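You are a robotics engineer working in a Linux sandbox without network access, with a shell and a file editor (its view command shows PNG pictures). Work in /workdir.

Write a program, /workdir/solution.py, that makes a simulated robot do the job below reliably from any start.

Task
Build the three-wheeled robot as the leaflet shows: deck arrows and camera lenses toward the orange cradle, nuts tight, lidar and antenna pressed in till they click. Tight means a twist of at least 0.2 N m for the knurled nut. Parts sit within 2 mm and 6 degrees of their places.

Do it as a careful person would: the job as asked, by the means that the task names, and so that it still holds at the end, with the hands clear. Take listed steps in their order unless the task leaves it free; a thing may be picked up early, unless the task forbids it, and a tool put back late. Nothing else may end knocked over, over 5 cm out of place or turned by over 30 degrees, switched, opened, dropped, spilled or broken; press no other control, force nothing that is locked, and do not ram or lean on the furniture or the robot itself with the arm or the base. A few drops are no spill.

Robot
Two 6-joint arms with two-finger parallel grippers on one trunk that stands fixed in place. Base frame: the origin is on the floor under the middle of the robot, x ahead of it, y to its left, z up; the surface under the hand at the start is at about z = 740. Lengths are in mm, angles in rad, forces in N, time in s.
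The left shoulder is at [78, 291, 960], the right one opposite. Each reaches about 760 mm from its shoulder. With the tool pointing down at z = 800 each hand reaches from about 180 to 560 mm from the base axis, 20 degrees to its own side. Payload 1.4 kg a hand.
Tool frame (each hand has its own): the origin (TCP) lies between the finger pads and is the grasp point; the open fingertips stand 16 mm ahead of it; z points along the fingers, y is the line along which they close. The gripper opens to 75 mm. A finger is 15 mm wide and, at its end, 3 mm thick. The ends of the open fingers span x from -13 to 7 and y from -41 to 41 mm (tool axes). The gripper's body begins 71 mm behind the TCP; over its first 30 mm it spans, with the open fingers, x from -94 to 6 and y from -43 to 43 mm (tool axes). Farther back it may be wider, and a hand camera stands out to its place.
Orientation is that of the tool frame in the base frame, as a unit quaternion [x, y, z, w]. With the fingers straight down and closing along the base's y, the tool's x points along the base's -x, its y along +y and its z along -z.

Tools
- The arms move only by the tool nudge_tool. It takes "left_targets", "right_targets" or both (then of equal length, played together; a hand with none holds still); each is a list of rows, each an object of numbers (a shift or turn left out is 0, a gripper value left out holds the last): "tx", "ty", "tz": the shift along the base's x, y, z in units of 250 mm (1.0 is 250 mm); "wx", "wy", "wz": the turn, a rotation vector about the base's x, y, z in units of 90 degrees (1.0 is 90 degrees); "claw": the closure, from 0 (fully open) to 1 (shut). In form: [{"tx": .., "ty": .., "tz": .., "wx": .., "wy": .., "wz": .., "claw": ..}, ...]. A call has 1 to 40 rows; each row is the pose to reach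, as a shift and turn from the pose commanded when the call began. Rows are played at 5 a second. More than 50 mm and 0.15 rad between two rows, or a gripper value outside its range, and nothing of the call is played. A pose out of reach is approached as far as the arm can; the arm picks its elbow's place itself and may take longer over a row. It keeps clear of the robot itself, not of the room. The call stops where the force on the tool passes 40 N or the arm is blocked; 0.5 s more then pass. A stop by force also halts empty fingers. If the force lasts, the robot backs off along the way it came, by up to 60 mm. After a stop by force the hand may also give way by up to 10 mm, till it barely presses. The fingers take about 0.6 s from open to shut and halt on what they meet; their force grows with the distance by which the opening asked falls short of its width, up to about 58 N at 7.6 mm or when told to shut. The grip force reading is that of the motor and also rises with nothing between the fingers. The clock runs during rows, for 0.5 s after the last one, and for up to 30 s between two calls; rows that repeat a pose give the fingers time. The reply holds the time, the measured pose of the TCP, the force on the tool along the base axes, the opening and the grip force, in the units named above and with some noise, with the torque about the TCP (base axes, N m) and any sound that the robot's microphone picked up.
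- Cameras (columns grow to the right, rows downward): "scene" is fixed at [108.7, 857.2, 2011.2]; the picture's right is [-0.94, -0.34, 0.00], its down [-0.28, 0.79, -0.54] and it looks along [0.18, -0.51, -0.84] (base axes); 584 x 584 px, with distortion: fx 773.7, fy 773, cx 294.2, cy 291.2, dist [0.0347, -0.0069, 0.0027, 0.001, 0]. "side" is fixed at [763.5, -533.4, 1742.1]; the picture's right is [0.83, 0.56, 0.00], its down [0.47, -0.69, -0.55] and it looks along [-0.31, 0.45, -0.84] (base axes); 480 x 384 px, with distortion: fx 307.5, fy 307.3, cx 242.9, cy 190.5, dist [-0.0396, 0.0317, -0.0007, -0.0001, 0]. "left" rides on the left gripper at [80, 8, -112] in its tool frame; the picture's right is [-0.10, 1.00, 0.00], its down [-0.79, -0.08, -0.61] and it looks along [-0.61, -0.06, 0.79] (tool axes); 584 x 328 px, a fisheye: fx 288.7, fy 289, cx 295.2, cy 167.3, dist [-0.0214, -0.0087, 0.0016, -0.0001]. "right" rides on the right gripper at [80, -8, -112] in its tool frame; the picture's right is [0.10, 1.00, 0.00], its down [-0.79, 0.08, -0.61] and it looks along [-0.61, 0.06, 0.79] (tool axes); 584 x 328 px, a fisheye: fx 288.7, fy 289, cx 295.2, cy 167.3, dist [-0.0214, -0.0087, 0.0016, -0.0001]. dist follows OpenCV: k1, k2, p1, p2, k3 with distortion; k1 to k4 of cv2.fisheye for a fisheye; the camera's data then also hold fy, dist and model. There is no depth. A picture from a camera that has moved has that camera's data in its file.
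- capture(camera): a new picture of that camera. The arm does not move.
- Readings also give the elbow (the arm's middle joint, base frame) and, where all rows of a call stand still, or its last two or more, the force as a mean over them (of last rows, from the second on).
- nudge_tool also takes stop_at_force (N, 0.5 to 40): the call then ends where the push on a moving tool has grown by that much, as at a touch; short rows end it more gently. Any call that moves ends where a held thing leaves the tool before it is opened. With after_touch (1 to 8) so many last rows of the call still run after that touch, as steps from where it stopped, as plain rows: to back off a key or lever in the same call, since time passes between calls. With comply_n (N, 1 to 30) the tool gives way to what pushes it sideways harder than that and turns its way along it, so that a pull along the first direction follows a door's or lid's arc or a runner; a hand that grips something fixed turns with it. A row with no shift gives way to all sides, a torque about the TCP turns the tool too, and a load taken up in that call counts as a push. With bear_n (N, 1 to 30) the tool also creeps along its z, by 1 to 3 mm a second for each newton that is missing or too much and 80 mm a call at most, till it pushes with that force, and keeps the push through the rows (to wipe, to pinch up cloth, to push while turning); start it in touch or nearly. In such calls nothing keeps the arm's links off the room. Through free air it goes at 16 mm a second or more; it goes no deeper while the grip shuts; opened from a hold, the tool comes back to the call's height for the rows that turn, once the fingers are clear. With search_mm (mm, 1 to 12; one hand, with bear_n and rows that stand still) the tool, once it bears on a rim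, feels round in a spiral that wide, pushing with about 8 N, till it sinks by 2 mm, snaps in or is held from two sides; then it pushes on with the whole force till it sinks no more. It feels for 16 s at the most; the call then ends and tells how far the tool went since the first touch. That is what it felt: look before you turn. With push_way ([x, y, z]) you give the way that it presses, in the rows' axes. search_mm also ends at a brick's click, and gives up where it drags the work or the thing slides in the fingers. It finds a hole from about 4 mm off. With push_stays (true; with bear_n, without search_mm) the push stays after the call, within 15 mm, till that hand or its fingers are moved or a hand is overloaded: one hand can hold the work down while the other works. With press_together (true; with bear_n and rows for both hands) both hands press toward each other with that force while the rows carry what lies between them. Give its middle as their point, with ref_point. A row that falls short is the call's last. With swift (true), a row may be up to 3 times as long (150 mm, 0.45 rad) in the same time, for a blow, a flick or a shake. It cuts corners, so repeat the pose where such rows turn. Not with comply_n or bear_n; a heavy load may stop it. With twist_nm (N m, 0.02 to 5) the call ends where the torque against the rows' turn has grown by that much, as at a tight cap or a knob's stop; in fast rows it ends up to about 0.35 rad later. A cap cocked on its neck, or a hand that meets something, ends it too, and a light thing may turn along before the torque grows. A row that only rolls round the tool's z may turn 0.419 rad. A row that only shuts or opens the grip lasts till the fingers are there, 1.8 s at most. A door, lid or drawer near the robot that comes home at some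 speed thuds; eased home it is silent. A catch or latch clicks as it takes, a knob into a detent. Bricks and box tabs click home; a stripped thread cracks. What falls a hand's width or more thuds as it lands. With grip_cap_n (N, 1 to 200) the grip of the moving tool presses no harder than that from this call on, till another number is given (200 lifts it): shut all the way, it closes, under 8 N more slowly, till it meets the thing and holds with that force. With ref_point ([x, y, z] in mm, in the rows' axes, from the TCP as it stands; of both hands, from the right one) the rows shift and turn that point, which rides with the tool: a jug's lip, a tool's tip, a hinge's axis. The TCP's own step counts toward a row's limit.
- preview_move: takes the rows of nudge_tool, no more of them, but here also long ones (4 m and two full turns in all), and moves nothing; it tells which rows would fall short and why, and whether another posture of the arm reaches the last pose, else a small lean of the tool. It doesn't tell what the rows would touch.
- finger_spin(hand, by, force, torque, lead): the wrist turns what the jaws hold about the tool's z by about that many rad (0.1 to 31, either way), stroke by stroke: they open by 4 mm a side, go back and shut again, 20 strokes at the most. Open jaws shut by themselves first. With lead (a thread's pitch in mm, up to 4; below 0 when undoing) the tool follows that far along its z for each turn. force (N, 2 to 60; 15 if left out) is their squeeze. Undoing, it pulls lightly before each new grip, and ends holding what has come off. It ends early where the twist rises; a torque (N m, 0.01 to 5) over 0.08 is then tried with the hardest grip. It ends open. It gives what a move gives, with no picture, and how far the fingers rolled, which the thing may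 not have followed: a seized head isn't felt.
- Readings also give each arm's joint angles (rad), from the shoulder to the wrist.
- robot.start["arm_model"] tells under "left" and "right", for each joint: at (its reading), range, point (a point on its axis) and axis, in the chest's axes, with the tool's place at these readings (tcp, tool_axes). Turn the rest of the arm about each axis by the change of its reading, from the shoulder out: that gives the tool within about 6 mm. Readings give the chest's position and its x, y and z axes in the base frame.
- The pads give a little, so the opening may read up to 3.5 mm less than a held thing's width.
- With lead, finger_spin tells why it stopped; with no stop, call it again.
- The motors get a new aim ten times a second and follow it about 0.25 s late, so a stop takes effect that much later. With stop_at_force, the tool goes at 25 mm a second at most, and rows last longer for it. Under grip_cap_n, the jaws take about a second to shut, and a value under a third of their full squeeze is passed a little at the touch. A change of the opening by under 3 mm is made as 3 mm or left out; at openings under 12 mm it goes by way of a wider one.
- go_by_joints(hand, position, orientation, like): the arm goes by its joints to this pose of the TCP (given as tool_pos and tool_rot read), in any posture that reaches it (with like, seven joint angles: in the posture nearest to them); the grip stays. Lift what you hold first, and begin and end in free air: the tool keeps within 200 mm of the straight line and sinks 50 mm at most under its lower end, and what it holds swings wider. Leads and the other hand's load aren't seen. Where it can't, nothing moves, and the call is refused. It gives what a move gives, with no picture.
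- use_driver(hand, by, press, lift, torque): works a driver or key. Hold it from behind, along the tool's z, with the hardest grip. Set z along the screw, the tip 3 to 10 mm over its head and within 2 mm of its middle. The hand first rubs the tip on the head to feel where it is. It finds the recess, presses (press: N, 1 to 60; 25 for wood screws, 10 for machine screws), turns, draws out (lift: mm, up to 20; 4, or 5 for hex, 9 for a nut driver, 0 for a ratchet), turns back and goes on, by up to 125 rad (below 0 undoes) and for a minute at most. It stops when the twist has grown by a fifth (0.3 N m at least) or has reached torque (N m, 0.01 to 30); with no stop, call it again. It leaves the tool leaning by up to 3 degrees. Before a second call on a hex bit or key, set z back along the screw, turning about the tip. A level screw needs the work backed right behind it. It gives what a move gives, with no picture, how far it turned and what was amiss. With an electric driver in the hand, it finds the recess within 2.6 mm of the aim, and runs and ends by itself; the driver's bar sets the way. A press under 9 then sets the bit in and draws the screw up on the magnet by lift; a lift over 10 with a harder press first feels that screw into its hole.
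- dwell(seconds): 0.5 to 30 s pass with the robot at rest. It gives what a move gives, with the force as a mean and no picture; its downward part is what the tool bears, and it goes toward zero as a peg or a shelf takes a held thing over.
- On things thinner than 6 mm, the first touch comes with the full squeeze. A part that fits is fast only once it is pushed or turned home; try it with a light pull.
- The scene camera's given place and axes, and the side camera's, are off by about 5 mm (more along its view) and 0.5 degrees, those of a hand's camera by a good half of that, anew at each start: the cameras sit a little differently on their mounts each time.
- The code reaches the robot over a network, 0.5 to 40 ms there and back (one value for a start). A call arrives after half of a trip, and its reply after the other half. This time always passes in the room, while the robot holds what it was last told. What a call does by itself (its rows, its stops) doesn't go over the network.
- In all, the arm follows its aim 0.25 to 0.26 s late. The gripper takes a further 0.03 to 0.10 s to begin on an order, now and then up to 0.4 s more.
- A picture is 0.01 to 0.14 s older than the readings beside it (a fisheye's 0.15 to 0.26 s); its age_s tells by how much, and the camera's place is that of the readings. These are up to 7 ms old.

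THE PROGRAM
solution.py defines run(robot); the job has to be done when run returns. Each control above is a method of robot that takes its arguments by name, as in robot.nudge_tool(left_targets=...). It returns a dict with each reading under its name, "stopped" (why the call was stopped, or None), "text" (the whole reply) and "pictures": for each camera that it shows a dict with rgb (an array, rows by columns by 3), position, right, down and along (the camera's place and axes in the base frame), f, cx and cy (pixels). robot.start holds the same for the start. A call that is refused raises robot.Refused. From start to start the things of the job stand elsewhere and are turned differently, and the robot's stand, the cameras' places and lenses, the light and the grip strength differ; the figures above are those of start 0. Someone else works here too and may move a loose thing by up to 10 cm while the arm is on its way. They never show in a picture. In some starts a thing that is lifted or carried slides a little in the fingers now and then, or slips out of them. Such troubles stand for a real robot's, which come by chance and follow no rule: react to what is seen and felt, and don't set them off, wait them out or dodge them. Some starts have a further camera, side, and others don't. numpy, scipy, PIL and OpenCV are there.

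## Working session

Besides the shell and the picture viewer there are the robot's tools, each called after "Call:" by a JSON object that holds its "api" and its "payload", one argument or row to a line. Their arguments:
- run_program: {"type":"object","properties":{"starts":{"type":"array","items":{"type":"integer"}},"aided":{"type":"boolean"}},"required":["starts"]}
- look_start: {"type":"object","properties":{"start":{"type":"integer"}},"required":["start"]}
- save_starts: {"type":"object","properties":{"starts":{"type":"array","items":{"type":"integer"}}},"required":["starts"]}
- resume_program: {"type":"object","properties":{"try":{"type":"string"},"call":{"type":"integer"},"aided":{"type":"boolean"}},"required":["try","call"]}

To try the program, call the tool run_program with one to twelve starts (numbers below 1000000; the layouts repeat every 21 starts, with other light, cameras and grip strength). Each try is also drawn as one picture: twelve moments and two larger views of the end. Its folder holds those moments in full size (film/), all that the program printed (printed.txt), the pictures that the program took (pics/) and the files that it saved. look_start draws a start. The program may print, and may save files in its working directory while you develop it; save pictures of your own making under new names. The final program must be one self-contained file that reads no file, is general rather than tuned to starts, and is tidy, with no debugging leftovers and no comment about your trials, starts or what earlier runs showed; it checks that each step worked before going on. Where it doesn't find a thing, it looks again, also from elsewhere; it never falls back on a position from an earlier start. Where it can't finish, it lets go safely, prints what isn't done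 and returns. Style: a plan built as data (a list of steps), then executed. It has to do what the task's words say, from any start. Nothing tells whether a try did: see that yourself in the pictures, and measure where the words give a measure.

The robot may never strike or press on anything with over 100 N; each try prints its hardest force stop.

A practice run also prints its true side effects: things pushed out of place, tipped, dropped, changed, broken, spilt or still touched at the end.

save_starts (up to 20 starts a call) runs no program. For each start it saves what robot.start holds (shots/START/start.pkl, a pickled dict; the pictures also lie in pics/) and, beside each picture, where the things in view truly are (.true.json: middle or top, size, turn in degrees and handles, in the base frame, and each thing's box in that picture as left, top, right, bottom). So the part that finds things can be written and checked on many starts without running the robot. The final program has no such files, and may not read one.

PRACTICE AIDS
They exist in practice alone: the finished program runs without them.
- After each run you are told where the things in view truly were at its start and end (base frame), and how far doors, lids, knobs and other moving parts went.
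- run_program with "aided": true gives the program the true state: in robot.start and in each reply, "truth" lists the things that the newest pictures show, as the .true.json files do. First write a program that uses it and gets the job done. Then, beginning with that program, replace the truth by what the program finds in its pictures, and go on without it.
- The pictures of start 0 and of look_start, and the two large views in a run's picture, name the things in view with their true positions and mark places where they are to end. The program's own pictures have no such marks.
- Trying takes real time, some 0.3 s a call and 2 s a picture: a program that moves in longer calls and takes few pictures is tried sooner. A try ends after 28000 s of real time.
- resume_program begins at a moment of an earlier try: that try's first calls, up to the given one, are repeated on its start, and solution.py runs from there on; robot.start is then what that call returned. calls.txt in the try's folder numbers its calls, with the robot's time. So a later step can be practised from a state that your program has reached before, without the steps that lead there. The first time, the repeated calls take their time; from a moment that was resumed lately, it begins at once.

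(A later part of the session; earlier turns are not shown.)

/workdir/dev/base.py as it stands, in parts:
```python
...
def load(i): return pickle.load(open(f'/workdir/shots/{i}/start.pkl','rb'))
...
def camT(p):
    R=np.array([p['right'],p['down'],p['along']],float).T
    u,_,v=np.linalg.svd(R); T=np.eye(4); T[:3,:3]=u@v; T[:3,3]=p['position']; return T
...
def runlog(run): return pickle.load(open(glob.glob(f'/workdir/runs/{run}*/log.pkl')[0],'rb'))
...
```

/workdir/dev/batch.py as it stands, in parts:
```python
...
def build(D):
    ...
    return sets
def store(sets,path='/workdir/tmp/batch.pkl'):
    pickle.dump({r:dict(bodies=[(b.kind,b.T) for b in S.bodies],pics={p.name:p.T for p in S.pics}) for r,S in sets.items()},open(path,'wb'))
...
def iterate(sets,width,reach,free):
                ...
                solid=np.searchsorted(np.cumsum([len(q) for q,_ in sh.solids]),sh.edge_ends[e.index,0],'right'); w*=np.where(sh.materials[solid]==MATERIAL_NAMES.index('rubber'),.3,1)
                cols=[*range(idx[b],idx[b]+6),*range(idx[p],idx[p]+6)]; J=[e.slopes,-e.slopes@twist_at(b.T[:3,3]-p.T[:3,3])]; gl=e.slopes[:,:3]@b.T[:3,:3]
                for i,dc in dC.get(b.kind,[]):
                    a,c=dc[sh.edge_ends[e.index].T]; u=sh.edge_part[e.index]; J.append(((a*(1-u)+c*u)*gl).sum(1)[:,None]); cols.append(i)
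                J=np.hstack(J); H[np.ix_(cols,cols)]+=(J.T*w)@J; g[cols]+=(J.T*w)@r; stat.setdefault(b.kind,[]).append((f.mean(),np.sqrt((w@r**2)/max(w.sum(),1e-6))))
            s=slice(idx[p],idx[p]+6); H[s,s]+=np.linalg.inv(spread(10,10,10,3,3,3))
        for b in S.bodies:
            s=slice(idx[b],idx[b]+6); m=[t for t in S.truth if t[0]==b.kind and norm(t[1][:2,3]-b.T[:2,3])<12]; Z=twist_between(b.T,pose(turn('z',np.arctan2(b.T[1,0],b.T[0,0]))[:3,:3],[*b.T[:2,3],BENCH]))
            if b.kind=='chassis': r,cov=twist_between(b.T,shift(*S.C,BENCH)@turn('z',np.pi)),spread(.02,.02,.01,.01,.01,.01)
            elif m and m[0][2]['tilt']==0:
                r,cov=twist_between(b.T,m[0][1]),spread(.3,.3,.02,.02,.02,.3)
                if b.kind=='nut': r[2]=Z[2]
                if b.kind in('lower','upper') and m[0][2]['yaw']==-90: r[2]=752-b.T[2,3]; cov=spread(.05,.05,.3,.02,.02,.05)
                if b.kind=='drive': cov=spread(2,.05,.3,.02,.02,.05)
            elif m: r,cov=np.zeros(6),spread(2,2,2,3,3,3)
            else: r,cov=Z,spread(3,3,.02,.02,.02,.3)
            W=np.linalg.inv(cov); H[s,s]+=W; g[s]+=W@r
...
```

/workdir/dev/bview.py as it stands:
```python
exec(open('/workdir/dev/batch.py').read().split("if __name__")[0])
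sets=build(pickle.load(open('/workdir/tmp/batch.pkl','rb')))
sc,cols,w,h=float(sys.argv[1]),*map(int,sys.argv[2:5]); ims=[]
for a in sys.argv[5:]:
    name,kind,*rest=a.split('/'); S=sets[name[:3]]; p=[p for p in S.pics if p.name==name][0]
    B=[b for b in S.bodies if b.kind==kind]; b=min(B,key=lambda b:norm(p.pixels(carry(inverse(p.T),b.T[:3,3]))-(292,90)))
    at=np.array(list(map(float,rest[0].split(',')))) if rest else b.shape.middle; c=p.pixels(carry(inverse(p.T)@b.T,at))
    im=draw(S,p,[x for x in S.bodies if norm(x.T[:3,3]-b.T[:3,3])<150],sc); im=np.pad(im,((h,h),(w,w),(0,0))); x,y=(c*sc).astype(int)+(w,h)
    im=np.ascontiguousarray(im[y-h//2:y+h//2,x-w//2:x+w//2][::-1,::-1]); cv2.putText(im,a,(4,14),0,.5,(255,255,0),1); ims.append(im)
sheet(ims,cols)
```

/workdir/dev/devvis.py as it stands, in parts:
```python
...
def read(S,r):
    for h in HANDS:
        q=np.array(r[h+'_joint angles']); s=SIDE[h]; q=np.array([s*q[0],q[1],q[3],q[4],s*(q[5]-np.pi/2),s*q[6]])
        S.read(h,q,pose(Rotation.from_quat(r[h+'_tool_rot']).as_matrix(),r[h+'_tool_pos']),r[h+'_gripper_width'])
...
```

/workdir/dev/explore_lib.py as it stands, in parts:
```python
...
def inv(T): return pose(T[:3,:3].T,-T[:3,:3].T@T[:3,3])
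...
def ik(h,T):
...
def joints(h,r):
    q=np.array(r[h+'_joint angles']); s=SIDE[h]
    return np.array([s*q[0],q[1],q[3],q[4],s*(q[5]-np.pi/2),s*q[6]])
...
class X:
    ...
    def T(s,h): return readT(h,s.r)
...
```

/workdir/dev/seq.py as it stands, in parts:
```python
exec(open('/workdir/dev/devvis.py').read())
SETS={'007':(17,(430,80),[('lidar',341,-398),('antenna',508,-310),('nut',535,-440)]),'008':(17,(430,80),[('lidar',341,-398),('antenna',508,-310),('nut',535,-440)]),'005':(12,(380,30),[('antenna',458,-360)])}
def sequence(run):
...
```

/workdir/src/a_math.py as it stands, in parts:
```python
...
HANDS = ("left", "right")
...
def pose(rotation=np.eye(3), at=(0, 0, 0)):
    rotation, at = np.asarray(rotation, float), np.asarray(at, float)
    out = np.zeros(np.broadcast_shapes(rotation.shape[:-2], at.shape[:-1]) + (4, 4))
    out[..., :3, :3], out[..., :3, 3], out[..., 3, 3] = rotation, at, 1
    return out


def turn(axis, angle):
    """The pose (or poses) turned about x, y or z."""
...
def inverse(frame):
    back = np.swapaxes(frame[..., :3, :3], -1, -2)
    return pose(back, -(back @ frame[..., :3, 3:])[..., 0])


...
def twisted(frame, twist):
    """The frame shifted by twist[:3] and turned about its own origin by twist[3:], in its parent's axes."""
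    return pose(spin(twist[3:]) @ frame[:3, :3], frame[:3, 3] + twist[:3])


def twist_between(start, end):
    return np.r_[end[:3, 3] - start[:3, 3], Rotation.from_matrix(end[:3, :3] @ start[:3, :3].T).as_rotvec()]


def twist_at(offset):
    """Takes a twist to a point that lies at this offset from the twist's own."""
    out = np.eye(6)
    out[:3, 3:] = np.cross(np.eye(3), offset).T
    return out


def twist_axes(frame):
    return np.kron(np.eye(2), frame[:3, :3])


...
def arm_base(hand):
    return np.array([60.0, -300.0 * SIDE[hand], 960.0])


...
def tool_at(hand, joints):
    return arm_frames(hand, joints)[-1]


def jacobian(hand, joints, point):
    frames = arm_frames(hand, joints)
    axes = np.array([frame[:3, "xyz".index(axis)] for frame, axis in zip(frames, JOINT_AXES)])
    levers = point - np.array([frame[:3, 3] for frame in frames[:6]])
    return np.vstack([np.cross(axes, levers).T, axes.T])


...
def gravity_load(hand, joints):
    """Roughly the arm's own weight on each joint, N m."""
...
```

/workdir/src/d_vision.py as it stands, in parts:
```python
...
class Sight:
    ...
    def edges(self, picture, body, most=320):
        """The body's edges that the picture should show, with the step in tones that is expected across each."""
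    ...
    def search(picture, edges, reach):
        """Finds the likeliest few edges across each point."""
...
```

View /workdir/tmp/a.png

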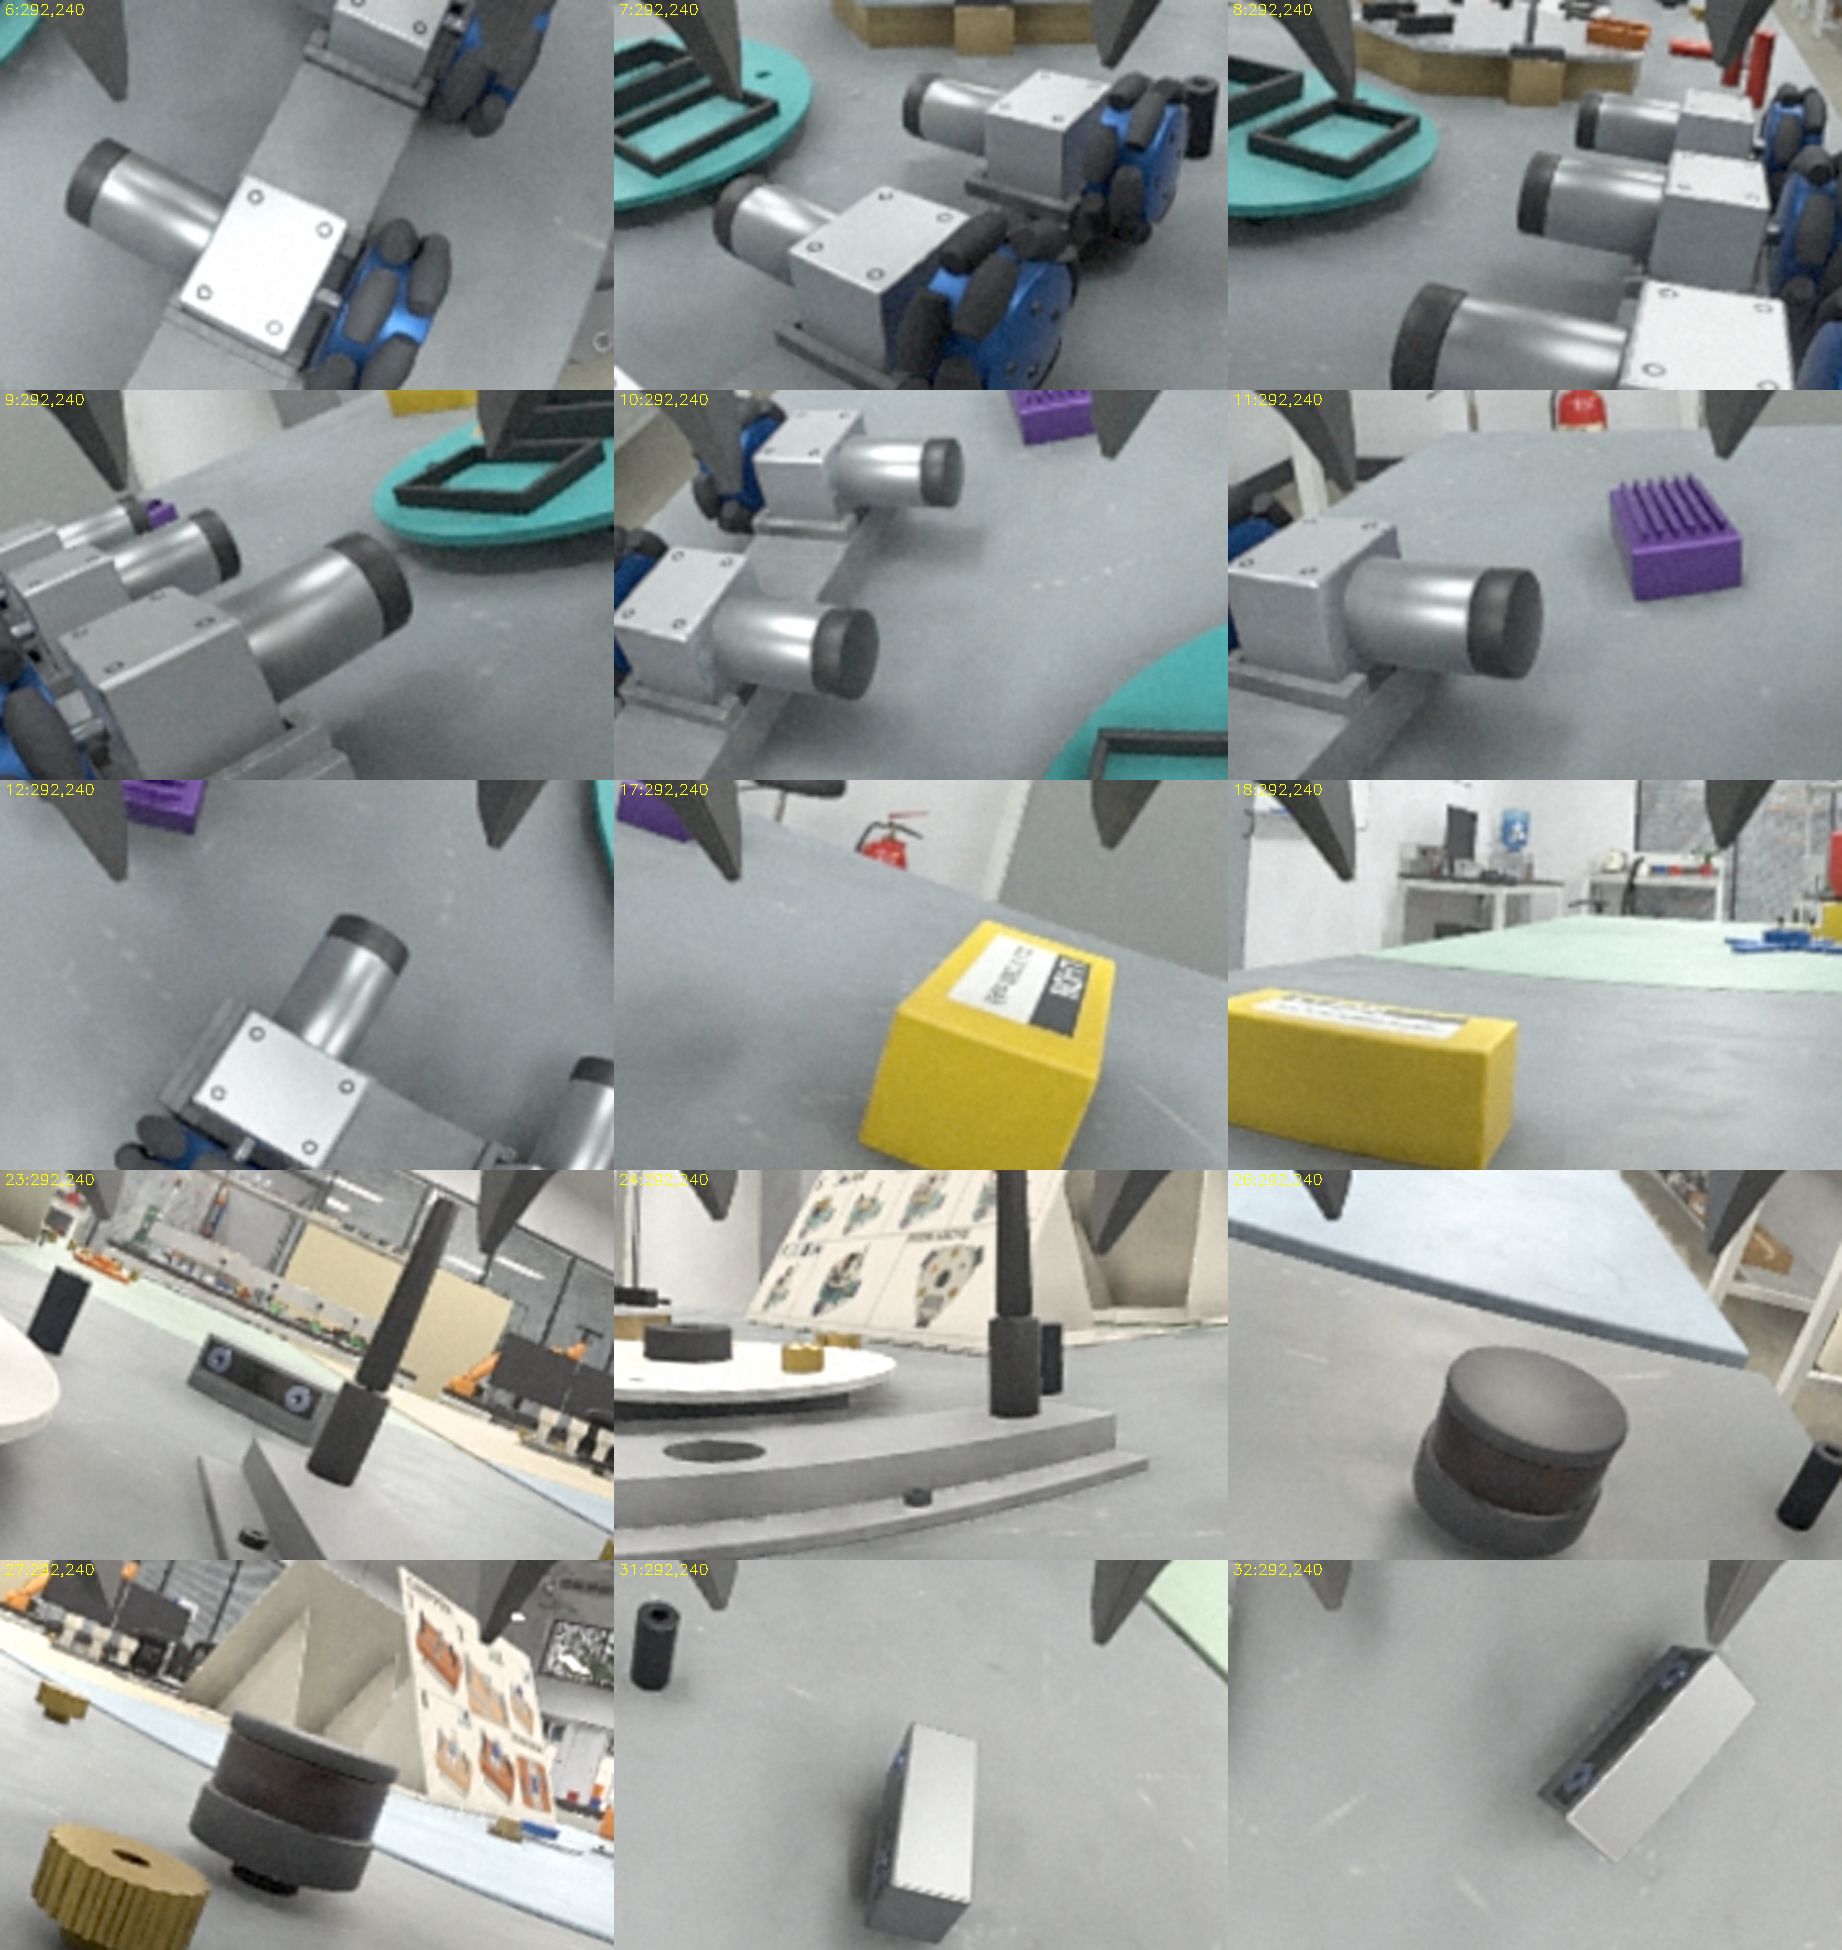

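```bash
cd /workdir; sed -i 's/\.split("if __name__")\[0\]/.split("\\nif __na"+"me__")[0]/' dev/batch.py dev/bview.py; python dev/bview.py 4 3 520 420 007:5/chassis/-66,0,29 007:8/chassis/66,0,40 007:14/chassis/33,-57,110 007:16/lower/-33,57,4 007:34/upper/-20,40,4 008:6/drive 008:7/drive 008:27/lidar 008:36/long && echo ok
```

```text
ok
```

View /workdir/tmp/a.png

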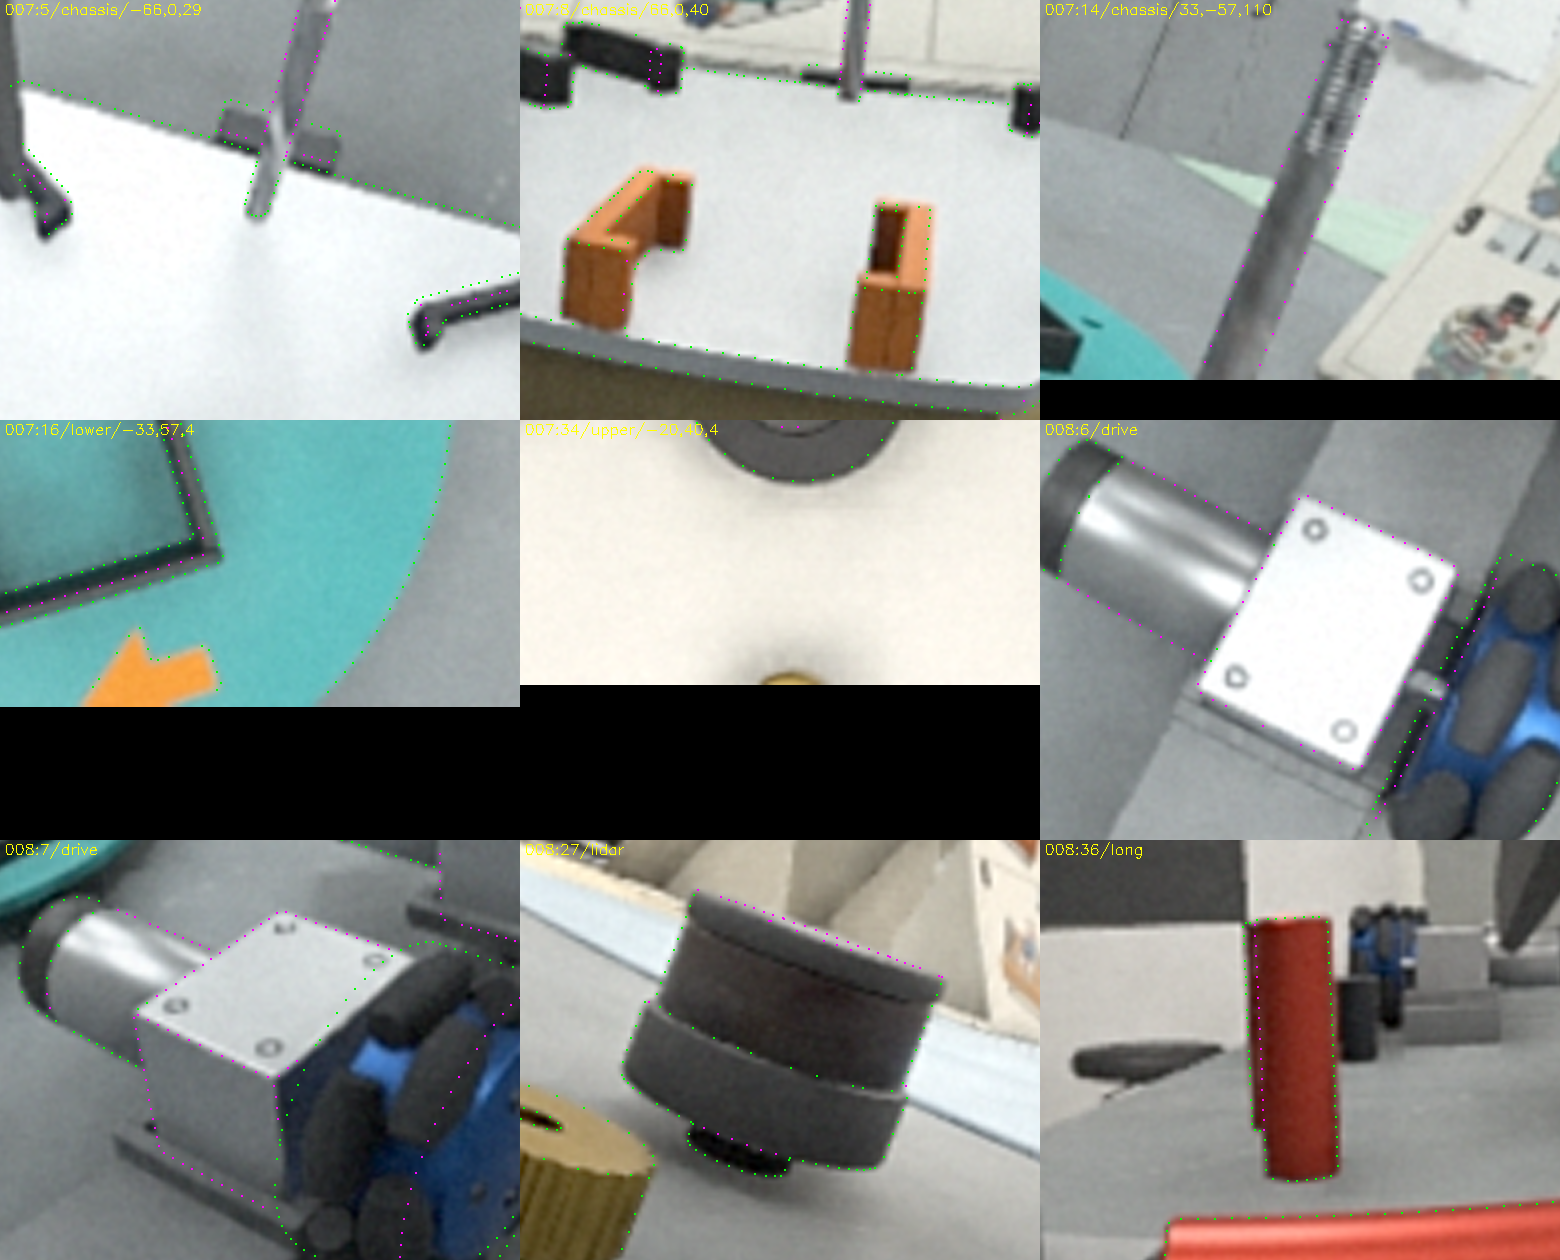

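```bash
cd /workdir; cat > tmp/res.py <<'E'
exec(open('/workdir/dev/batch.py').read().split("\nif __na"+"me__")[0])
sets=build(pickle.load(open('/workdir/tmp/batch.pkl','rb')))
def basis(p,e):
    x,y=((e.pixels-p.centre)/p.focal).T; r2=x*x+y*y; nx,ny=e.normals.T
    return np.c_[nx,ny,nx*x,ny*y,(nx*x+ny*y)*r2,(nx*x+ny*y)*r2**2,nx*y+ny*x, np.sign(e.steps[:,0])*(abs(e.steps[:,0])>.3)]
for run,S in sets.items():
  for cam in HANDS:
    H=np.zeros((8,8));g=np.zeros(8); out=[]
    for p in S.pics:
        if p.camera!=cam: continue
        J=[];R=[];W=[]
        for b in S.bodies:
            e=S.edges(p,b,900)
            if e is None or b.kind=='drive': continue
            S.search(p,e,5); f=e.scores/(1+(e.offsets/2)**2)**2; k=f.argmax(1)[:,None]; f,r=(np.take_along_axis(a,k,1)[:,0] for a in(f,e.offsets))
            J.append(np.c_[-e.slopes@twist_at(b.T[:3,3]-p.T[:3,3]),basis(p,e)]);R.append(r);W.append(f*np.clip(e.trust/2,.25,1))
        if not J: continue
        J,R,W=np.vstack(J),np.concatenate(R),np.concatenate(W); A=(J.T*W)@J;a=(J.T*W)@R; K=A[6:,:6]@np.linalg.inv(A[:6,:6]+1e-3*np.eye(6))
        H+=A[6:,6:]-K@A[:6,6:]; g+=a[6:]-K@a[:6]; out.append(f'{p.name[4:]}:{np.sqrt(W@R**2/W.sum()):.2f}')
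    print(run,cam,np.linalg.solve(H,g),np.sqrt(np.diag(np.linalg.inv(H)))*.5); print('   ',' '.join(out))
E
python tmp/res.py
```

```text
007 left [-1.32  1.31 -0.75 -1.16 -0.62  0.69 -0.31 -0.09] [0.2  0.09 0.1  0.13 0.26 0.24 0.03 0.01]
    3:0.61 5:0.80 6:0.63 7:0.55 8:0.53 9:0.65 10:0.62 11:0.61 12:0.59 13:0.47 14:0.38 15:0.56 16:0.39 17:0.28 18:0.63 19:0.62 20:0.59 21:0.39 22:0.43 23:0.53 24:0.50
007 right [ 0.24 -1.93  0.22 -0.29 -0.2  -0.07 -0.11  0.02] [0.27 0.11 0.1  0.13 0.28 0.25 0.03 0.01]
    4:0.48 28:0.60 29:0.48 30:0.44 31:0.52 32:0.52 33:0.59 34:0.51 35:0.43 40:0.49 41:0.36 44:0.34 45:0.53 46:0.54 47:0.52 48:0.76 49:0.53
008 left [ 3.89 -1.05 -1.83 -2.77  1.1  -0.47  0.2  -0.2 ] [0.6  0.27 0.29 0.35 0.58 0.51 0.08 0.01]
    5:0.53 6:0.27 7:0.63 8:0.69 10:0.43 11:0.58 12:0.39 13:0.63 17:0.43 18:0.65 19:0.29 20:0.65
008 right [ 2.95  1.11  0.17 -0.01 -0.72  0.94  0.03  0.04] [0.26 0.16 0.13 0.17 0.37 0.32 0.04 0.01]
    21:0.55 22:0.55 23:0.36 24:0.49 25:0.33 26:0.35 27:0.42 28:0.53 29:0.42 30:0.51 31:0.58 32:0.42 33:0.49 34:0.48 35:0.50 36:0.57 37:0.57 38:0.61
005 left [ 2.77  1.35 -0.72 -0.93 -0.29  0.36 -0.02 -0.05] [0.2  0.1  0.12 0.15 0.25 0.21 0.03 0.  ]
    4:0.51 5:0.49 6:0.44 7:0.49 8:0.53 9:0.58 10:0.42 11:0.52 12:0.45 15:0.42 16:0.43 17:0.35 18:0.39 19:0.51 20:0.45 21:0.40 22:0.40 23:0.31 24:0.37 25:0.26 26:0.43 27:0.33 28:0.41 29:0.38
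005 right [ 0.43  0.31 -0.12 -0.94  0.6  -0.25 -0.28 -0.22] [0.23 0.14 0.12 0.16 0.26 0.22 0.03 0.01]
    30:0.60 31:0.60 32:0.48 33:0.51 34:0.45 35:0.51 36:0.51 37:0.62 38:0.50 39:0.57 40:0.39 41:0.54 42:0.54 43:0.58 44:0.58 45:0.66 46:0.57 47:0.59 48:0.61 49:0.44 50:0.51
```

```bash
cd /workdir; sed -i 's/spread(.02,.02,.01,.01,.01,.01)$/spread(2,2,.01,.3,.3,1)/' dev/batch.py; cat >> dev/batch.py <<'E'
    for r,S in sets.items(): print(r,*[f"{b.kind[:3]}{np.r_[b.T[:3,3],np.degrees([np.arctan2(b.T[1,0],b.T[0,0]),b.T[0,2],b.T[1,2]])]}" for b in S.bodies if b.kind in('chassis','lower','upper','drive','antenna')])
E
time python dev/batch.py batch 3 2.5 2 1.5 1.5 1.2 1.2 | tail -6
```

```text
w1.2 chas 0.66/0.33 lowe 0.68/0.32 uppe 0.70/0.34 driv 0.56/0.40 long 0.58/0.44 batt 0.63/0.36 comp 0.59/0.38 ster 0.63/0.38 ante 0.77/0.29 shor 0.72/0.33 nut 0.63/0.33 lida 0.68/0.34 step 0.78
w1.2 chas 0.66/0.33 lowe 0.69/0.32 uppe 0.69/0.34 driv 0.56/0.40 long 0.58/0.43 batt 0.64/0.36 comp 0.58/0.38 ster 0.63/0.39 ante 0.77/0.29 shor 0.73/0.33 nut 0.63/0.33 lida 0.69/0.32 step 0.49
plate_top=29.91 plate_t=4.03 hex_a=96.72 hex_b=80.02 stud_r=66.01 stud_w=2.83 stud_top=130.58 cr_in=59.91 cr_out=96.18 cr_w=18.74 cr_t=3.44 cr_h=11.44 lip_w=14.14 lip_t=3.44 blk_in=80.97 blk_out=89.81 blk_w=14.75 blk_top=33.40 blk_mid=26.40 wood_a=92.70 wood_b=75.80 deck_r=86.07 deck_t=3.49 hole_r=3.25 bat_x=-8.13 bat_hx=18.96 bat_hy=36.93 bat_top=16.02 wall=2.24 cmp_x=52.08 cmp_hx=17.93 cmp_hy=28.92 cmp_top=11.04 ar_x=-19.81 ar_y=62.17 uar_x=-26.54 uar_y=-50.06 cam_x=57.87 cam_hx=12.86 cam_hy=33.86 cam_top=11.01 ring_r=18.48 ring_in=10.10 ring_top=17.03 sock_x=-30.25 sock_y=52.04 sock_r=7.51 sock_in=3.58 sock_top=12.62 db_x=13.56 db_y=17.53 db_z=14.46 mot_r=11.91 cap_r=11.85 mot_end=-51.54 cap=-43.73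 wh_in=19.03 wh_out=39.49 wh_r=25.58 hub_r=18.53 sp_r=6.97 sp_in=3.03 nut_r=13.11 nut_mid=6.34 nut_hub=5.87 nut_in=2.82 bt_x=35.48 bt_y=17.63 cp_x=27.63 cp_y=16.47 st_x=11.30 st_y=32.30 li_r=24.65 li_top=43.35±0.2 li_bot=8.30 li_peg=9.11±0.2 li_r2=23.10 li_mid=22.32 li_cap=43.40 li_r3=23.91 an_r=6.35 an_bot=14.57 an_mid=39.01±0.2 an_top=92.49±0.2 an_r1=4.62 an_r2=3.62 cp_fin=16.74 cp_fx=22.52 cp_fy=12.90 st_wy=32.09±0.3 st_w0=10.88 st_w1=26.83±0.5 lb_x=25.01 lb_y=11.97 ar_w=13.18 ar_l=15.58±0.2 ar_t=10.30 ar_s=4.83
007 cha[424.96  79.89 740.   179.96  -0.05   0.03] dri[ 284.76  440.01  771.02 -179.99    0.     -0.  ] dri[ 284.78  355.    770.79 -179.99    0.     -0.  ] dri[ 284.85  270.01  770.69 -179.99    0.     -0.  ] low[470.03 315.   752.21 180.     0.02  -0.01] upp[ 469.96 -155.04  752.4   179.97   -0.02    0.02] ant[ 514.9  -310.14  740.      0.27   -0.      0.  ]
008 cha[424.75  80.02 740.   179.99   0.04   0.03] dri[ 284.83  440.01  770.74 -179.99    0.      0.  ] dri[284.78 354.99 770.85 180.     0.     0.  ] dri[284.71 270.   770.94 180.     0.     0.  ] low[ 470.    314.99  752.25 -179.99   -0.      0.01] upp[ 469.97 -155.02  752.38  179.99   -0.01   -0.01] ant[ 514.89 -309.91  740.      0.42   -0.      0.  ]
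005 cha[375.23  29.92 740.   179.93   0.07   0.06] dri[ 235.33  390.02  770.73 -179.98    0.     -0.  ] dri[281.57 255.31 761.82  92.71  -0.4  -11.43] dri[203.67 144.74 762.53 -85.72   1.96  11.83] low[452.57 271.09 751.52  79.13   0.03  -0.  ] upp[ 419.96 -205.03  752.34  179.93   -0.01   -0.  ] ant[ 464.93 -359.98  740.      0.4    -0.      0.  ]
real	0m46.056s
user	1m24.397s
sys	0m0.524s
```

```bash
cd /workdir
sed -i 's/(430,80)/(425,80)/g; s/(380,30)/(375,30)/' dev/seq.py; cat > tmp/jm.py <<'E'
exec(open('/workdir/dev/devvis.py').read())
from explore_lib import ik,joints,readT
from base import camT
B=pickle.load(open('/workdir/tmp/batch.pkl','rb')); D={}
for run in('007','008','005'):
    n=0; cmd={}
    for e in runlog(run):
        if e['kind']=='move': cmd[e['h']]=ik(e['h'],e['cmd']); continue
        n+=1; h=e['cam']; T=B[run]['pics'].get(f'{run}:{n}')
        if T is None or h not in HANDS: continue
        q=joints(h,e['r']); R=camT(e['pic']); d=np.sign(cmd[h]-q) if cmd.get(h) is not None else np.zeros(6)
        D.setdefault(('38' if run!='005' else '12',h),[]).append((q,R,T,d,f'{run}:{n}'))
def fit(key,terms,show=False):
    h=key[1]; L=D[key]; F=lambda q,d: [t(h,q,d) for t in terms.values()]
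    x=np.zeros(6*len(terms)+6); w=np.ones(len(L)); W=1/np.r_[.6,.6,.6,radians([.15]*3)]
    P=np.r_[np.concatenate([np.full(6,1/radians(3)) for t in terms]),[1/3]*3,[1/radians(.3)]*3]
    for it in range(8):
        A=[];b=[];Js=[]
        for q,R,T,d,_ in L:
            f=F(q,d); qq=q+sum(x[6*i:6*i+6]*v for i,v in enumerate(f)); C=tool_at(h,qq)@inverse(tool_at(h,q))@R; M=C@twisted(np.eye(4),x[-6:]); J=jacobian(h,qq,M[:3,3])
            A.append(np.hstack([J*v for v in f]+[twist_axes(C)])*W[:,None]); b.append(twist_between(M,T)*W); Js.append(J)
        b=np.array(b); w=1/(1+(b**2).sum(1)/25); AA=np.vstack([a*np.sqrt(u) for a,u in zip(A,w)]+[np.diag(P)]); bb=np.r_[(b*np.sqrt(w)[:,None]).ravel(),-P*x]
        x+=np.linalg.lstsq(AA,bb,rcond=None)[0]
    r=b/W; sd=np.sqrt(np.diag(np.linalg.inv(AA.T@AA)))
    print(key,'mad mm',1.48*np.median(abs(r[:,:3]),0),'deg',np.degrees(1.48*np.median(abs(r[:,3:]),0)),'mount',x[-6:-3],np.degrees(x[-3:]))
    for i,t in enumerate(terms): print('    ',t,np.degrees(x[6*i:6*i+6]),'±',np.degrees(sd[6*i:6*i+6]))
    if show:
        for (q,R,T,d,n),J,rr in zip(L,Js,r): print(n,np.degrees(q).round(0),gravity_load(h,q)[1:],d,np.degrees(np.linalg.solve(J,rr)))
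T1={'zero':lambda h,q,d:np.ones(6)}
T2={**T1,'sag':lambda h,q,d:gravity_load(h,q),'play':lambda h,q,d:d}
T3={**T2,'sign':lambda h,q,d:np.tanh(gravity_load(h,q)/.05)*np.array([0,0,0,1,1,1])}
T4={**T2,'gain':lambda h,q,d:q-np.array([0,.3,1.6,.6,0,0])}
if __name__=='__main__':
  for T in(T2,T3,T4):
    print('=====')
    for k in D: fit(k,T)
E
python tmp/jm.py
```

```text
=====
('38', 'left') mad mm [3.94 2.36 1.96] deg [0.27 0.45 0.23] mount [ 1.78 -1.   -5.59] [-0.53 -0.03 -0.08]
     zero [ 0.9  -3.25  2.28 -2.98  1.91 -2.33] ± [0.03 0.16 0.33 0.11 0.05 0.3 ]
     sag [0.   0.14 0.17 0.73 1.37 0.62] ± [3.   0.02 0.08 0.09 0.28 2.77]
     play [-0.05  0.12  0.12 -0.26 -0.1  -0.18] ± [0.03 0.04 0.06 0.08 0.06 0.05]
('38', 'right') mad mm [2.86 4.97 1.51] deg [0.37 0.51 0.27] mount [-0.14 -4.86 -0.4 ] [-0.25 -0.14 -0.12]
     zero [ 0.44  1.09 -0.39  3.92  1.33 -2.71] ± [0.04 0.19 0.2  0.1  0.05 0.3 ]
     sag [-0.    0.02 -0.4   0.77  0.16  0.3 ] ± [3.   0.02 0.05 0.1  0.24 2.69]
     play [-0.   -0.05 -0.32 -0.59 -0.14 -0.07] ± [0.04 0.04 0.05 0.06 0.07 0.06]
('12', 'left') mad mm [2.03 2.52 0.95] deg [0.32 0.28 0.19] mount [ 1.37  0.46 -6.16] [-0.17  0.05  0.  ]
     zero [-0.94 -1.75  1.91 -2.47 -1.64 -1.87] ± [0.03 0.2  0.38 0.17 0.07 0.3 ]
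     sag [ 0.    0.08  0.03  0.78  1.63 -0.37] ± [3.   0.02 0.1  0.23 0.71 2.92]
     play [-0.21 -0.08 -0.15 -0.24  0.01 -0.28] ± [0.04 0.04 0.05 0.06 0.06 0.04]
('12', 'right') mad mm [1.62 2.39 1.84] deg [0.28 0.25 0.31] mount [-0.26  0.98  1.76] [0.   0.19 0.2 ]
     zero [ 0.71 -3.35  3.7  -2.69  1.99  3.56] ± [0.05 0.31 0.42 0.29 0.08 0.3 ]
     sag [ 0.    0.18 -0.22  1.88 -0.99  0.  ] ± [3.   0.03 0.11 0.29 2.59 3.  ]
     play [ 0.03 -0.15 -0.19 -0.07  0.05 -0.52] ± [0.05 0.06 0.06 0.06 0.06 0.06]
=====
('38', 'left') mad mm [3.58 2.42 1.67] deg [0.25 0.48 0.21] mount [ 1.99 -0.89 -5.48] [-0.51  0.   -0.06]
     zero [ 0.89 -3.25  2.78 -3.17  1.92 -2.33] ± [0.03 0.16 0.34 0.12 0.05 0.3 ]
     sag [-0.    0.13  0.05  1.57  1.75  0.03] ± [3.   0.02 0.08 0.19 0.64 3.  ]
     play [-0.07  0.09  0.1  -0.32 -0.12 -0.16] ± [0.03 0.04 0.06 0.09 0.06 0.05]
     sign [-0.   -0.    0.   -0.51 -0.1   0.14] ± [3.   3.   3.   0.1  0.13 0.39]
('38', 'right') mad mm [2.73 4.53 1.36] deg [0.44 0.51 0.25] mount [-0.12 -4.81 -0.4 ] [-0.28 -0.12 -0.11]
     zero [ 0.44  1.11 -0.5   3.96  1.35 -2.69] ± [0.04 0.19 0.2  0.11 0.05 0.3 ]
     sag [-0.    0.02 -0.38  0.2  -0.09  0.05] ± [3.   0.02 0.06 0.15 0.51 3.  ]
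     play [-0.02 -0.07 -0.26 -0.52 -0.17 -0.1 ] ± [0.04 0.04 0.05 0.06 0.07 0.06]
     sign [ 0.    0.   -0.    0.35  0.07  0.27] ± [3.   3.   3.   0.07 0.13 0.35]
('12', 'left') mad mm [1.9  2.47 0.91] deg [0.36 0.24 0.18] mount [ 1.36  0.53 -6.03] [-0.25  0.06  0.01]
     zero [-0.94 -1.69  1.87 -2.33 -1.63 -1.87] ± [0.03 0.2  0.38 0.2  0.07 0.3 ]
     sag [-0.    0.08  0.04 -0.48  3.07 -0.01] ± [3.   0.02 0.1  0.7  1.79 3.  ]
     play [-0.21 -0.08 -0.16 -0.23  0.01 -0.27] ± [0.04 0.04 0.05 0.07 0.06 0.05]
     sign [ 0.   -0.   -0.    0.41 -0.27 -0.11] ± [3.   3.   3.   0.21 0.31 0.65]
('12', 'right') mad mm [1.64 2.4  1.76] deg [0.28 0.3  0.31] mount [-0.29  0.89  2.02] [-0.08  0.19  0.19]
     zero [ 0.71 -3.36  3.72 -2.53  1.98  3.56] ± [0.05 0.31 0.42 0.38 0.08 0.3 ]
     sag [ 0.    0.18 -0.24  0.89 -0.07  0.  ] ± [3.   0.03 0.11 2.28 2.99 3.  ]
     play [ 0.03 -0.15 -0.19 -0.06  0.05 -0.52] ± [0.05 0.06 0.06 0.07 0.06 0.07]
     sign [ 0.    0.   -0.    0.31 -0.26  0.06] ± [3.   3.   3.   0.68 0.33 2.84]
=====
('38', 'left') mad mm [2.33 1.19 1.48] deg [0.37 0.43 0.42] mount [ 2.03 -0.24 -5.47] [-0.51  0.01 -0.07]
     zero [ 0.86 -0.06  1.8  -3.24  1.89 -2.34] ± [0.03 0.59 0.5  0.1  0.04 0.29]
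     sag [ 0.   -0.33  0.42 -0.4   2.5   0.6 ] ± [3.   0.09 0.12 0.34 0.75 2.71]
     play [-0.1   0.08  0.14 -0.26 -0.09 -0.19] ± [0.03 0.03 0.05 0.07 0.05 0.05]
     gain [ 0.92  1.96 -1.14 -1.5   0.5  -0.  ] ± [0.06 0.59 0.12 0.28 0.26 0.04]
('38', 'right') mad mm [1.43 1.91 1.76] deg [0.45 0.45 0.47] mount [ 0.15 -3.37 -1.71] [-0.33 -0.08 -0.08]
     zero [ 0.63  0.16 -2.08  3.91  1.38 -2.77] ± [0.03 0.41 0.47 0.1  0.05 0.29]
     sag [ 0.    0.22 -0.1   0.88 -1.81 -3.71] ± [3.   0.07 0.11 0.27 1.03 2.7 ]
     play [-0.17 -0.1  -0.29 -0.55 -0.11  0.02] ± [0.03 0.03 0.05 0.05 0.06 0.06]
     gain [-1.1  -1.22  0.98  0.5  -0.89 -0.08] ± [0.07 0.51 0.16 0.22 0.36 0.04]
('12', 'left') mad mm [0.77 1.33 0.72] deg [0.41 0.24 0.34] mount [ 1.37  0.74 -6.88] [-0.16  0.06 -0.01]
     zero [-0.72 -0.61  3.38 -2.53 -1.66 -1.76] ± [0.03 0.68 0.58 0.22 0.07 0.3 ]
     sag [-0.   -0.07 -0.25  0.69 -0.81 -0.94] ± [3.   0.1  0.13 0.31 2.35 2.91]
     play [-0.15 -0.03 -0.02 -0.14  0.09 -0.01] ± [0.04 0.04 0.05 0.06 0.06 0.05]
     gain [ 0.56  0.45 -0.81 -0.77 -0.97 -0.38] ± [0.05 0.7  0.13 0.26 1.03 0.06]
('12', 'right') mad mm [1.24 1.8  0.77] deg [0.27 0.12 0.3 ] mount [-0.63  2.32 -0.13] [0.   0.17 0.19]
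     zero [ 0.57  0.01  4.42 -3.11  2.    3.4 ] ± [0.05 0.91 0.68 0.4  0.07 0.3 ]
     sag [-0.   -0.31 -0.19  1.   -1.89 -0.07] ± [3.   0.13 0.14 0.42 2.51 3.  ]
     play [-0.06 -0.09 -0.08 -0.1   0.07 -0.18] ± [0.05 0.05 0.06 0.05 0.05 0.08]
     gain [ 1.    2.44 -1.34 -1.61 -0.74 -0.38] ± [0.11 1.05 0.19 0.44 2.79 0.08]
```

```bash
cd /workdir; cat > tmp/jm2.py <<'E'
exec(open('/workdir/tmp/jm.py').read().split('def fit')[0])
def chain(h,q,G):
    f=pose(at=arm_base(h)); fr=[]; gs=[]
    for k,a in enumerate(JOINT_AXES):
        f=f@pose(at=LINKS[k]); gs.append(f); f=f@twisted(np.eye(4),G[k])@turn(a,q[k]); fr.append(f)
    return f@pose(at=LINKS[6]),gs
def fit(key,terms,geo,show=False,only=None):
    h=key[1]; L=[l for l in D[key] if not only or l[4][:3]==only]; nt=6*len(terms)
    x=np.zeros(nt+42); W=1/np.r_[.6,.6,.6,radians([.15]*3)]
    P=np.r_[np.concatenate([np.full(6,1/radians(s)) for t,s in terms.values()]),np.concatenate([1/np.r_[[a]*3,radians([b]*3)] for a,b in geo]),[1/3]*3,[1/radians(.3)]*3]
    for it in range(8):
        A=[];b=[];Js=[]
        for q,R,T,d,_ in L:
            f=[t(h,q,d) for t,_ in terms.values()]; qq=q+sum(x[6*i:6*i+6]*v for i,v in enumerate(f)); F,gs=chain(h,qq,x[nt:nt+36].reshape(6,6)); C=F@inverse(tool_at(h,q))@R; M=C@twisted(np.eye(4),x[-6:]); J=jacobian(h,qq,M[:3,3])
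            A.append(np.hstack([J*v for v in f]+[twist_at(M[:3,3]-g[:3,3])@twist_axes(g) for g in gs]+[twist_axes(C)])*W[:,None]); b.append(twist_between(M,T)*W); Js.append(J)
        b=np.array(b); w=1/(1+(b**2).sum(1)/25); AA=np.vstack([a*np.sqrt(u) for a,u in zip(A,w)]+[np.diag(P)]); bb=np.r_[(b*np.sqrt(w)[:,None]).ravel(),-P*x]
        x+=np.linalg.lstsq(AA,bb,rcond=None)[0]
    r=b/W; sd=np.sqrt(np.diag(np.linalg.inv(AA.T@AA)))
    print(key,'mad mm',1.48*np.median(abs(r[:,:3]),0),'deg',np.degrees(1.48*np.median(abs(r[:,3:]),0)),'mount',x[-6:-3],np.degrees(x[-3:]))
    for i,t in enumerate(terms): print('    ',t,np.degrees(x[6*i:6*i+6]),'±',np.degrees(sd[6*i:6*i+6]))
    for k,g in enumerate(x[nt:nt+36].reshape(6,6)):
        if geo[k][0]>.1: print('     geo',k,g[:3],np.degrees(g[3:]))
    if show:
        for (q,R,T,d,n),J,rr in zip(L,Js,r): print(n,np.degrees(q).round(0),d,np.degrees(np.linalg.solve(J,rr)),rr[:3])
T2={'zero':(lambda h,q,d:np.ones(6),3),'sag':(lambda h,q,d:gravity_load(h,q),1),'play':(lambda h,q,d:d,.5)}
if __name__=='__main__':
  for geo in([(8,1)]+[(.001,.001)]*5,[(8,1)]+[(3,.5)]*5):
    print('=====')
    for k in D: fit(k,T2,geo)
E
python tmp/jm2.py
```

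```text
=====
('38', 'left') mad mm [0.9  1.01 0.87] deg [0.11 0.46 0.22] mount [ 1.6   0.17 -4.81] [-0.49  0.14 -0.04]
     zero [ 0.41  0.08  0.58 -2.2   2.04 -2.72] ± [0.95 0.23 0.28 0.16 0.05 0.29]
     sag [-0.    0.04 -0.06  0.71  1.48 -0.04] ± [1.   0.02 0.07 0.08 0.19 0.98]
     play [-0.12  0.08  0.08 -0.18 -0.07 -0.21] ± [0.02 0.03 0.04 0.06 0.04 0.04]
     geo 0 [-9.94  3.4  -0.61] [ 0.14 -0.89  0.05]
('38', 'right') mad mm [1.   0.86 1.05] deg [0.2  0.48 0.24] mount [ 0.4  -3.05 -2.73] [-0.26 -0.14 -0.08]
     zero [ 0.3   0.97  1.13  2.49  1.09 -2.67] ± [0.95 0.23 0.16 0.13 0.05 0.29]
     sag [ 0.   -0.   -0.08  0.67  1.01  0.85] ± [1.   0.02 0.04 0.07 0.17 0.97]
     play [-0.15 -0.09 -0.19 -0.55 -0.1  -0.19] ± [0.03 0.03 0.04 0.05 0.05 0.04]
     geo 0 [ 9.69  2.72 -0.27] [-0.02 -1.11  0.03]
('12', 'left') mad mm [0.79 0.86 0.34] deg [0.11 0.16 0.2 ] mount [ 1.32 -0.15 -5.32] [-0.14  0.08 -0.02]
     zero [-0.54  0.37  0.33 -2.2  -1.55 -1.5 ] ± [0.95 0.22 0.35 0.24 0.07 0.3 ]
     sag [-0.    0.03  0.08  0.48  1.51 -0.16] ± [1.   0.02 0.1  0.19 0.48 0.99]
     play [-0.2  -0.06 -0.01 -0.13 -0.1  -0.3 ] ± [0.03 0.03 0.04 0.04 0.05 0.03]
     geo 0 [-6.04 -0.4   0.86] [-0.26 -0.73 -0.06]
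('12', 'right') mad mm [0.4  0.58 0.69] deg [0.16 0.13 0.25] mount [-0.72  0.7   1.87] [-0.01  0.11  0.17]
     zero [ 0.43  0.28  0.53 -2.78  1.78  3.2 ] ± [0.95 0.3  0.39 0.31 0.1  0.3 ]
     sag [0.   0.02 0.03 0.86 0.05 0.01] ± [1.   0.03 0.11 0.21 0.97 1.  ]
     play [-0.17 -0.07 -0.05 -0.11 -0.04 -0.31] ± [0.04 0.05 0.05 0.04 0.05 0.05]
     geo 0 [-9.84 -0.23  1.49] [ 0.01 -0.66  0.05]
=====
('38', 'left') mad mm [0.83 0.7  0.87] deg [0.13 0.32 0.19] mount [ 1.65 -0.87 -3.37] [-0.46  0.13 -0.03]
     zero [ 0.57  0.81  0.27 -1.83  1.93 -2.57] ± [1.06 0.82 1.04 0.93 0.66 0.55]
     sag [-0.   -0.01 -0.09  0.66  1.31  0.06] ± [1.   0.02 0.09 0.09 0.2  0.98]
     play [-0.12  0.07  0.08 -0.19 -0.07 -0.2 ] ± [0.02 0.03 0.04 0.06 0.04 0.04]
     geo 0 [-9.52  3.56 -1.56] [ 0.15 -0.85  0.06]
     geo 1 [-0.79 -0.29 -0.2 ] [-0.06  0.    0.02]
     geo 2 [ 0.19 -0.29  1.65] [ 0.06 -0.02 -0.04]
     geo 3 [ 0.75 -0.28 -1.34] [ 0.13 -0.07  0.05]
     geo 4 [ 0.33 -0.29  0.28] [ 0.03 -0.08  0.05]
     geo 5 [ 0.33 -0.25 -2.2 ] [ 0.03 -0.13 -0.19]
('38', 'right') mad mm [0.83 0.79 0.95] deg [0.19 0.39 0.25] mount [-0.01 -2.87 -2.74] [-0.26 -0.09 -0.15]
     zero [ 0.09  1.32  0.95  2.15  0.48 -2.35] ± [1.06 0.82 1.02 0.92 0.65 0.56]
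     sag [-0.   -0.04 -0.17  0.76  0.96  0.75] ± [1.   0.02 0.06 0.08 0.17 0.98]
     play [-0.17 -0.1  -0.15 -0.55 -0.12 -0.16] ± [0.03 0.03 0.04 0.05 0.05 0.05]
     geo 0 [10.33  3.26 -3.63] [ 0.02 -1.12  0.01]
     geo 1 [ 0.72  0.13 -0.54] [0.02 0.21 0.  ]
     geo 2 [0.2  0.13 1.96] [-0.17  0.19  0.14]
     geo 3 [ 0.35  0.12 -3.14] [-0.04  0.24 -0.11]
     geo 4 [ 0.9   0.13 -0.39] [ 0.29  0.2  -0.  ]
     geo 5 [ 0.9   0.31 -0.33] [ 0.29  0.02 -0.18]
('12', 'left') mad mm [0.65 0.7  0.31] deg [0.1  0.15 0.14] mount [ 1.3  -0.94 -4.08] [-0.13  0.08 -0.  ]
     zero [-0.55  0.31  0.45 -1.69 -1.68 -1.58] ± [1.06 0.82 1.1  0.99 0.7  0.6 ]
     sag [ 0.    0.03 -0.02  0.56  1.56 -0.04] ± [1.   0.02 0.14 0.24 0.48 1.  ]
     play [-0.22 -0.06  0.   -0.12 -0.09 -0.29] ± [0.03 0.04 0.04 0.05 0.06 0.04]
     geo 0 [-6.05 -0.43  0.1 ] [-0.24 -0.71 -0.06]
     geo 1 [0.8  0.07 0.02] [-0.1   0.05 -0.02]
     geo 2 [-0.2   0.07 -0.67] [0.02 0.08 0.01]
     geo 3 [ 0.65  0.07 -0.42] [0.09 0.01 0.06]
     geo 4 [-0.15  0.07 -0.  ] [ 0.03  0.02 -0.02]
     geo 5 [-0.15 -0.15 -2.56] [ 0.03 -0.38 -0.05]
('12', 'right') mad mm [0.35 0.46 0.52] deg [0.11 0.11 0.18] mount [-0.81  1.18  1.27] [-0.    0.1   0.15]
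     zero [ 0.69  0.96 -0.31 -1.68  2.33  3.1 ] ± [1.07 0.85 1.13 1.1  0.71 0.77]
     sag [ 0.    0.01 -0.11  0.87  0.06  0.01] ± [1.   0.03 0.16 0.25 0.97 1.  ]
     play [-0.12 -0.05 -0.01 -0.12 -0.03 -0.39] ± [0.04 0.05 0.05 0.04 0.05 0.06]
     geo 0 [-8.5  -0.09 -1.5 ] [ 0.05 -0.65  0.08]
     geo 1 [-2.91 -0.2  -0.2 ] [0.29 0.02 0.02]
     geo 2 [ 0.27 -0.2   0.76] [ 0.06 -0.02 -0.16]
     geo 3 [ 0.42 -0.2  -0.19] [-0.15 -0.06  0.18]
     geo 4 [ 1.2  -0.2   0.04] [ 0.01 -0.11  0.09]
     geo 5 [ 1.2  -0.13  0.25] [ 0.01 -0.1   0.1 ]
```

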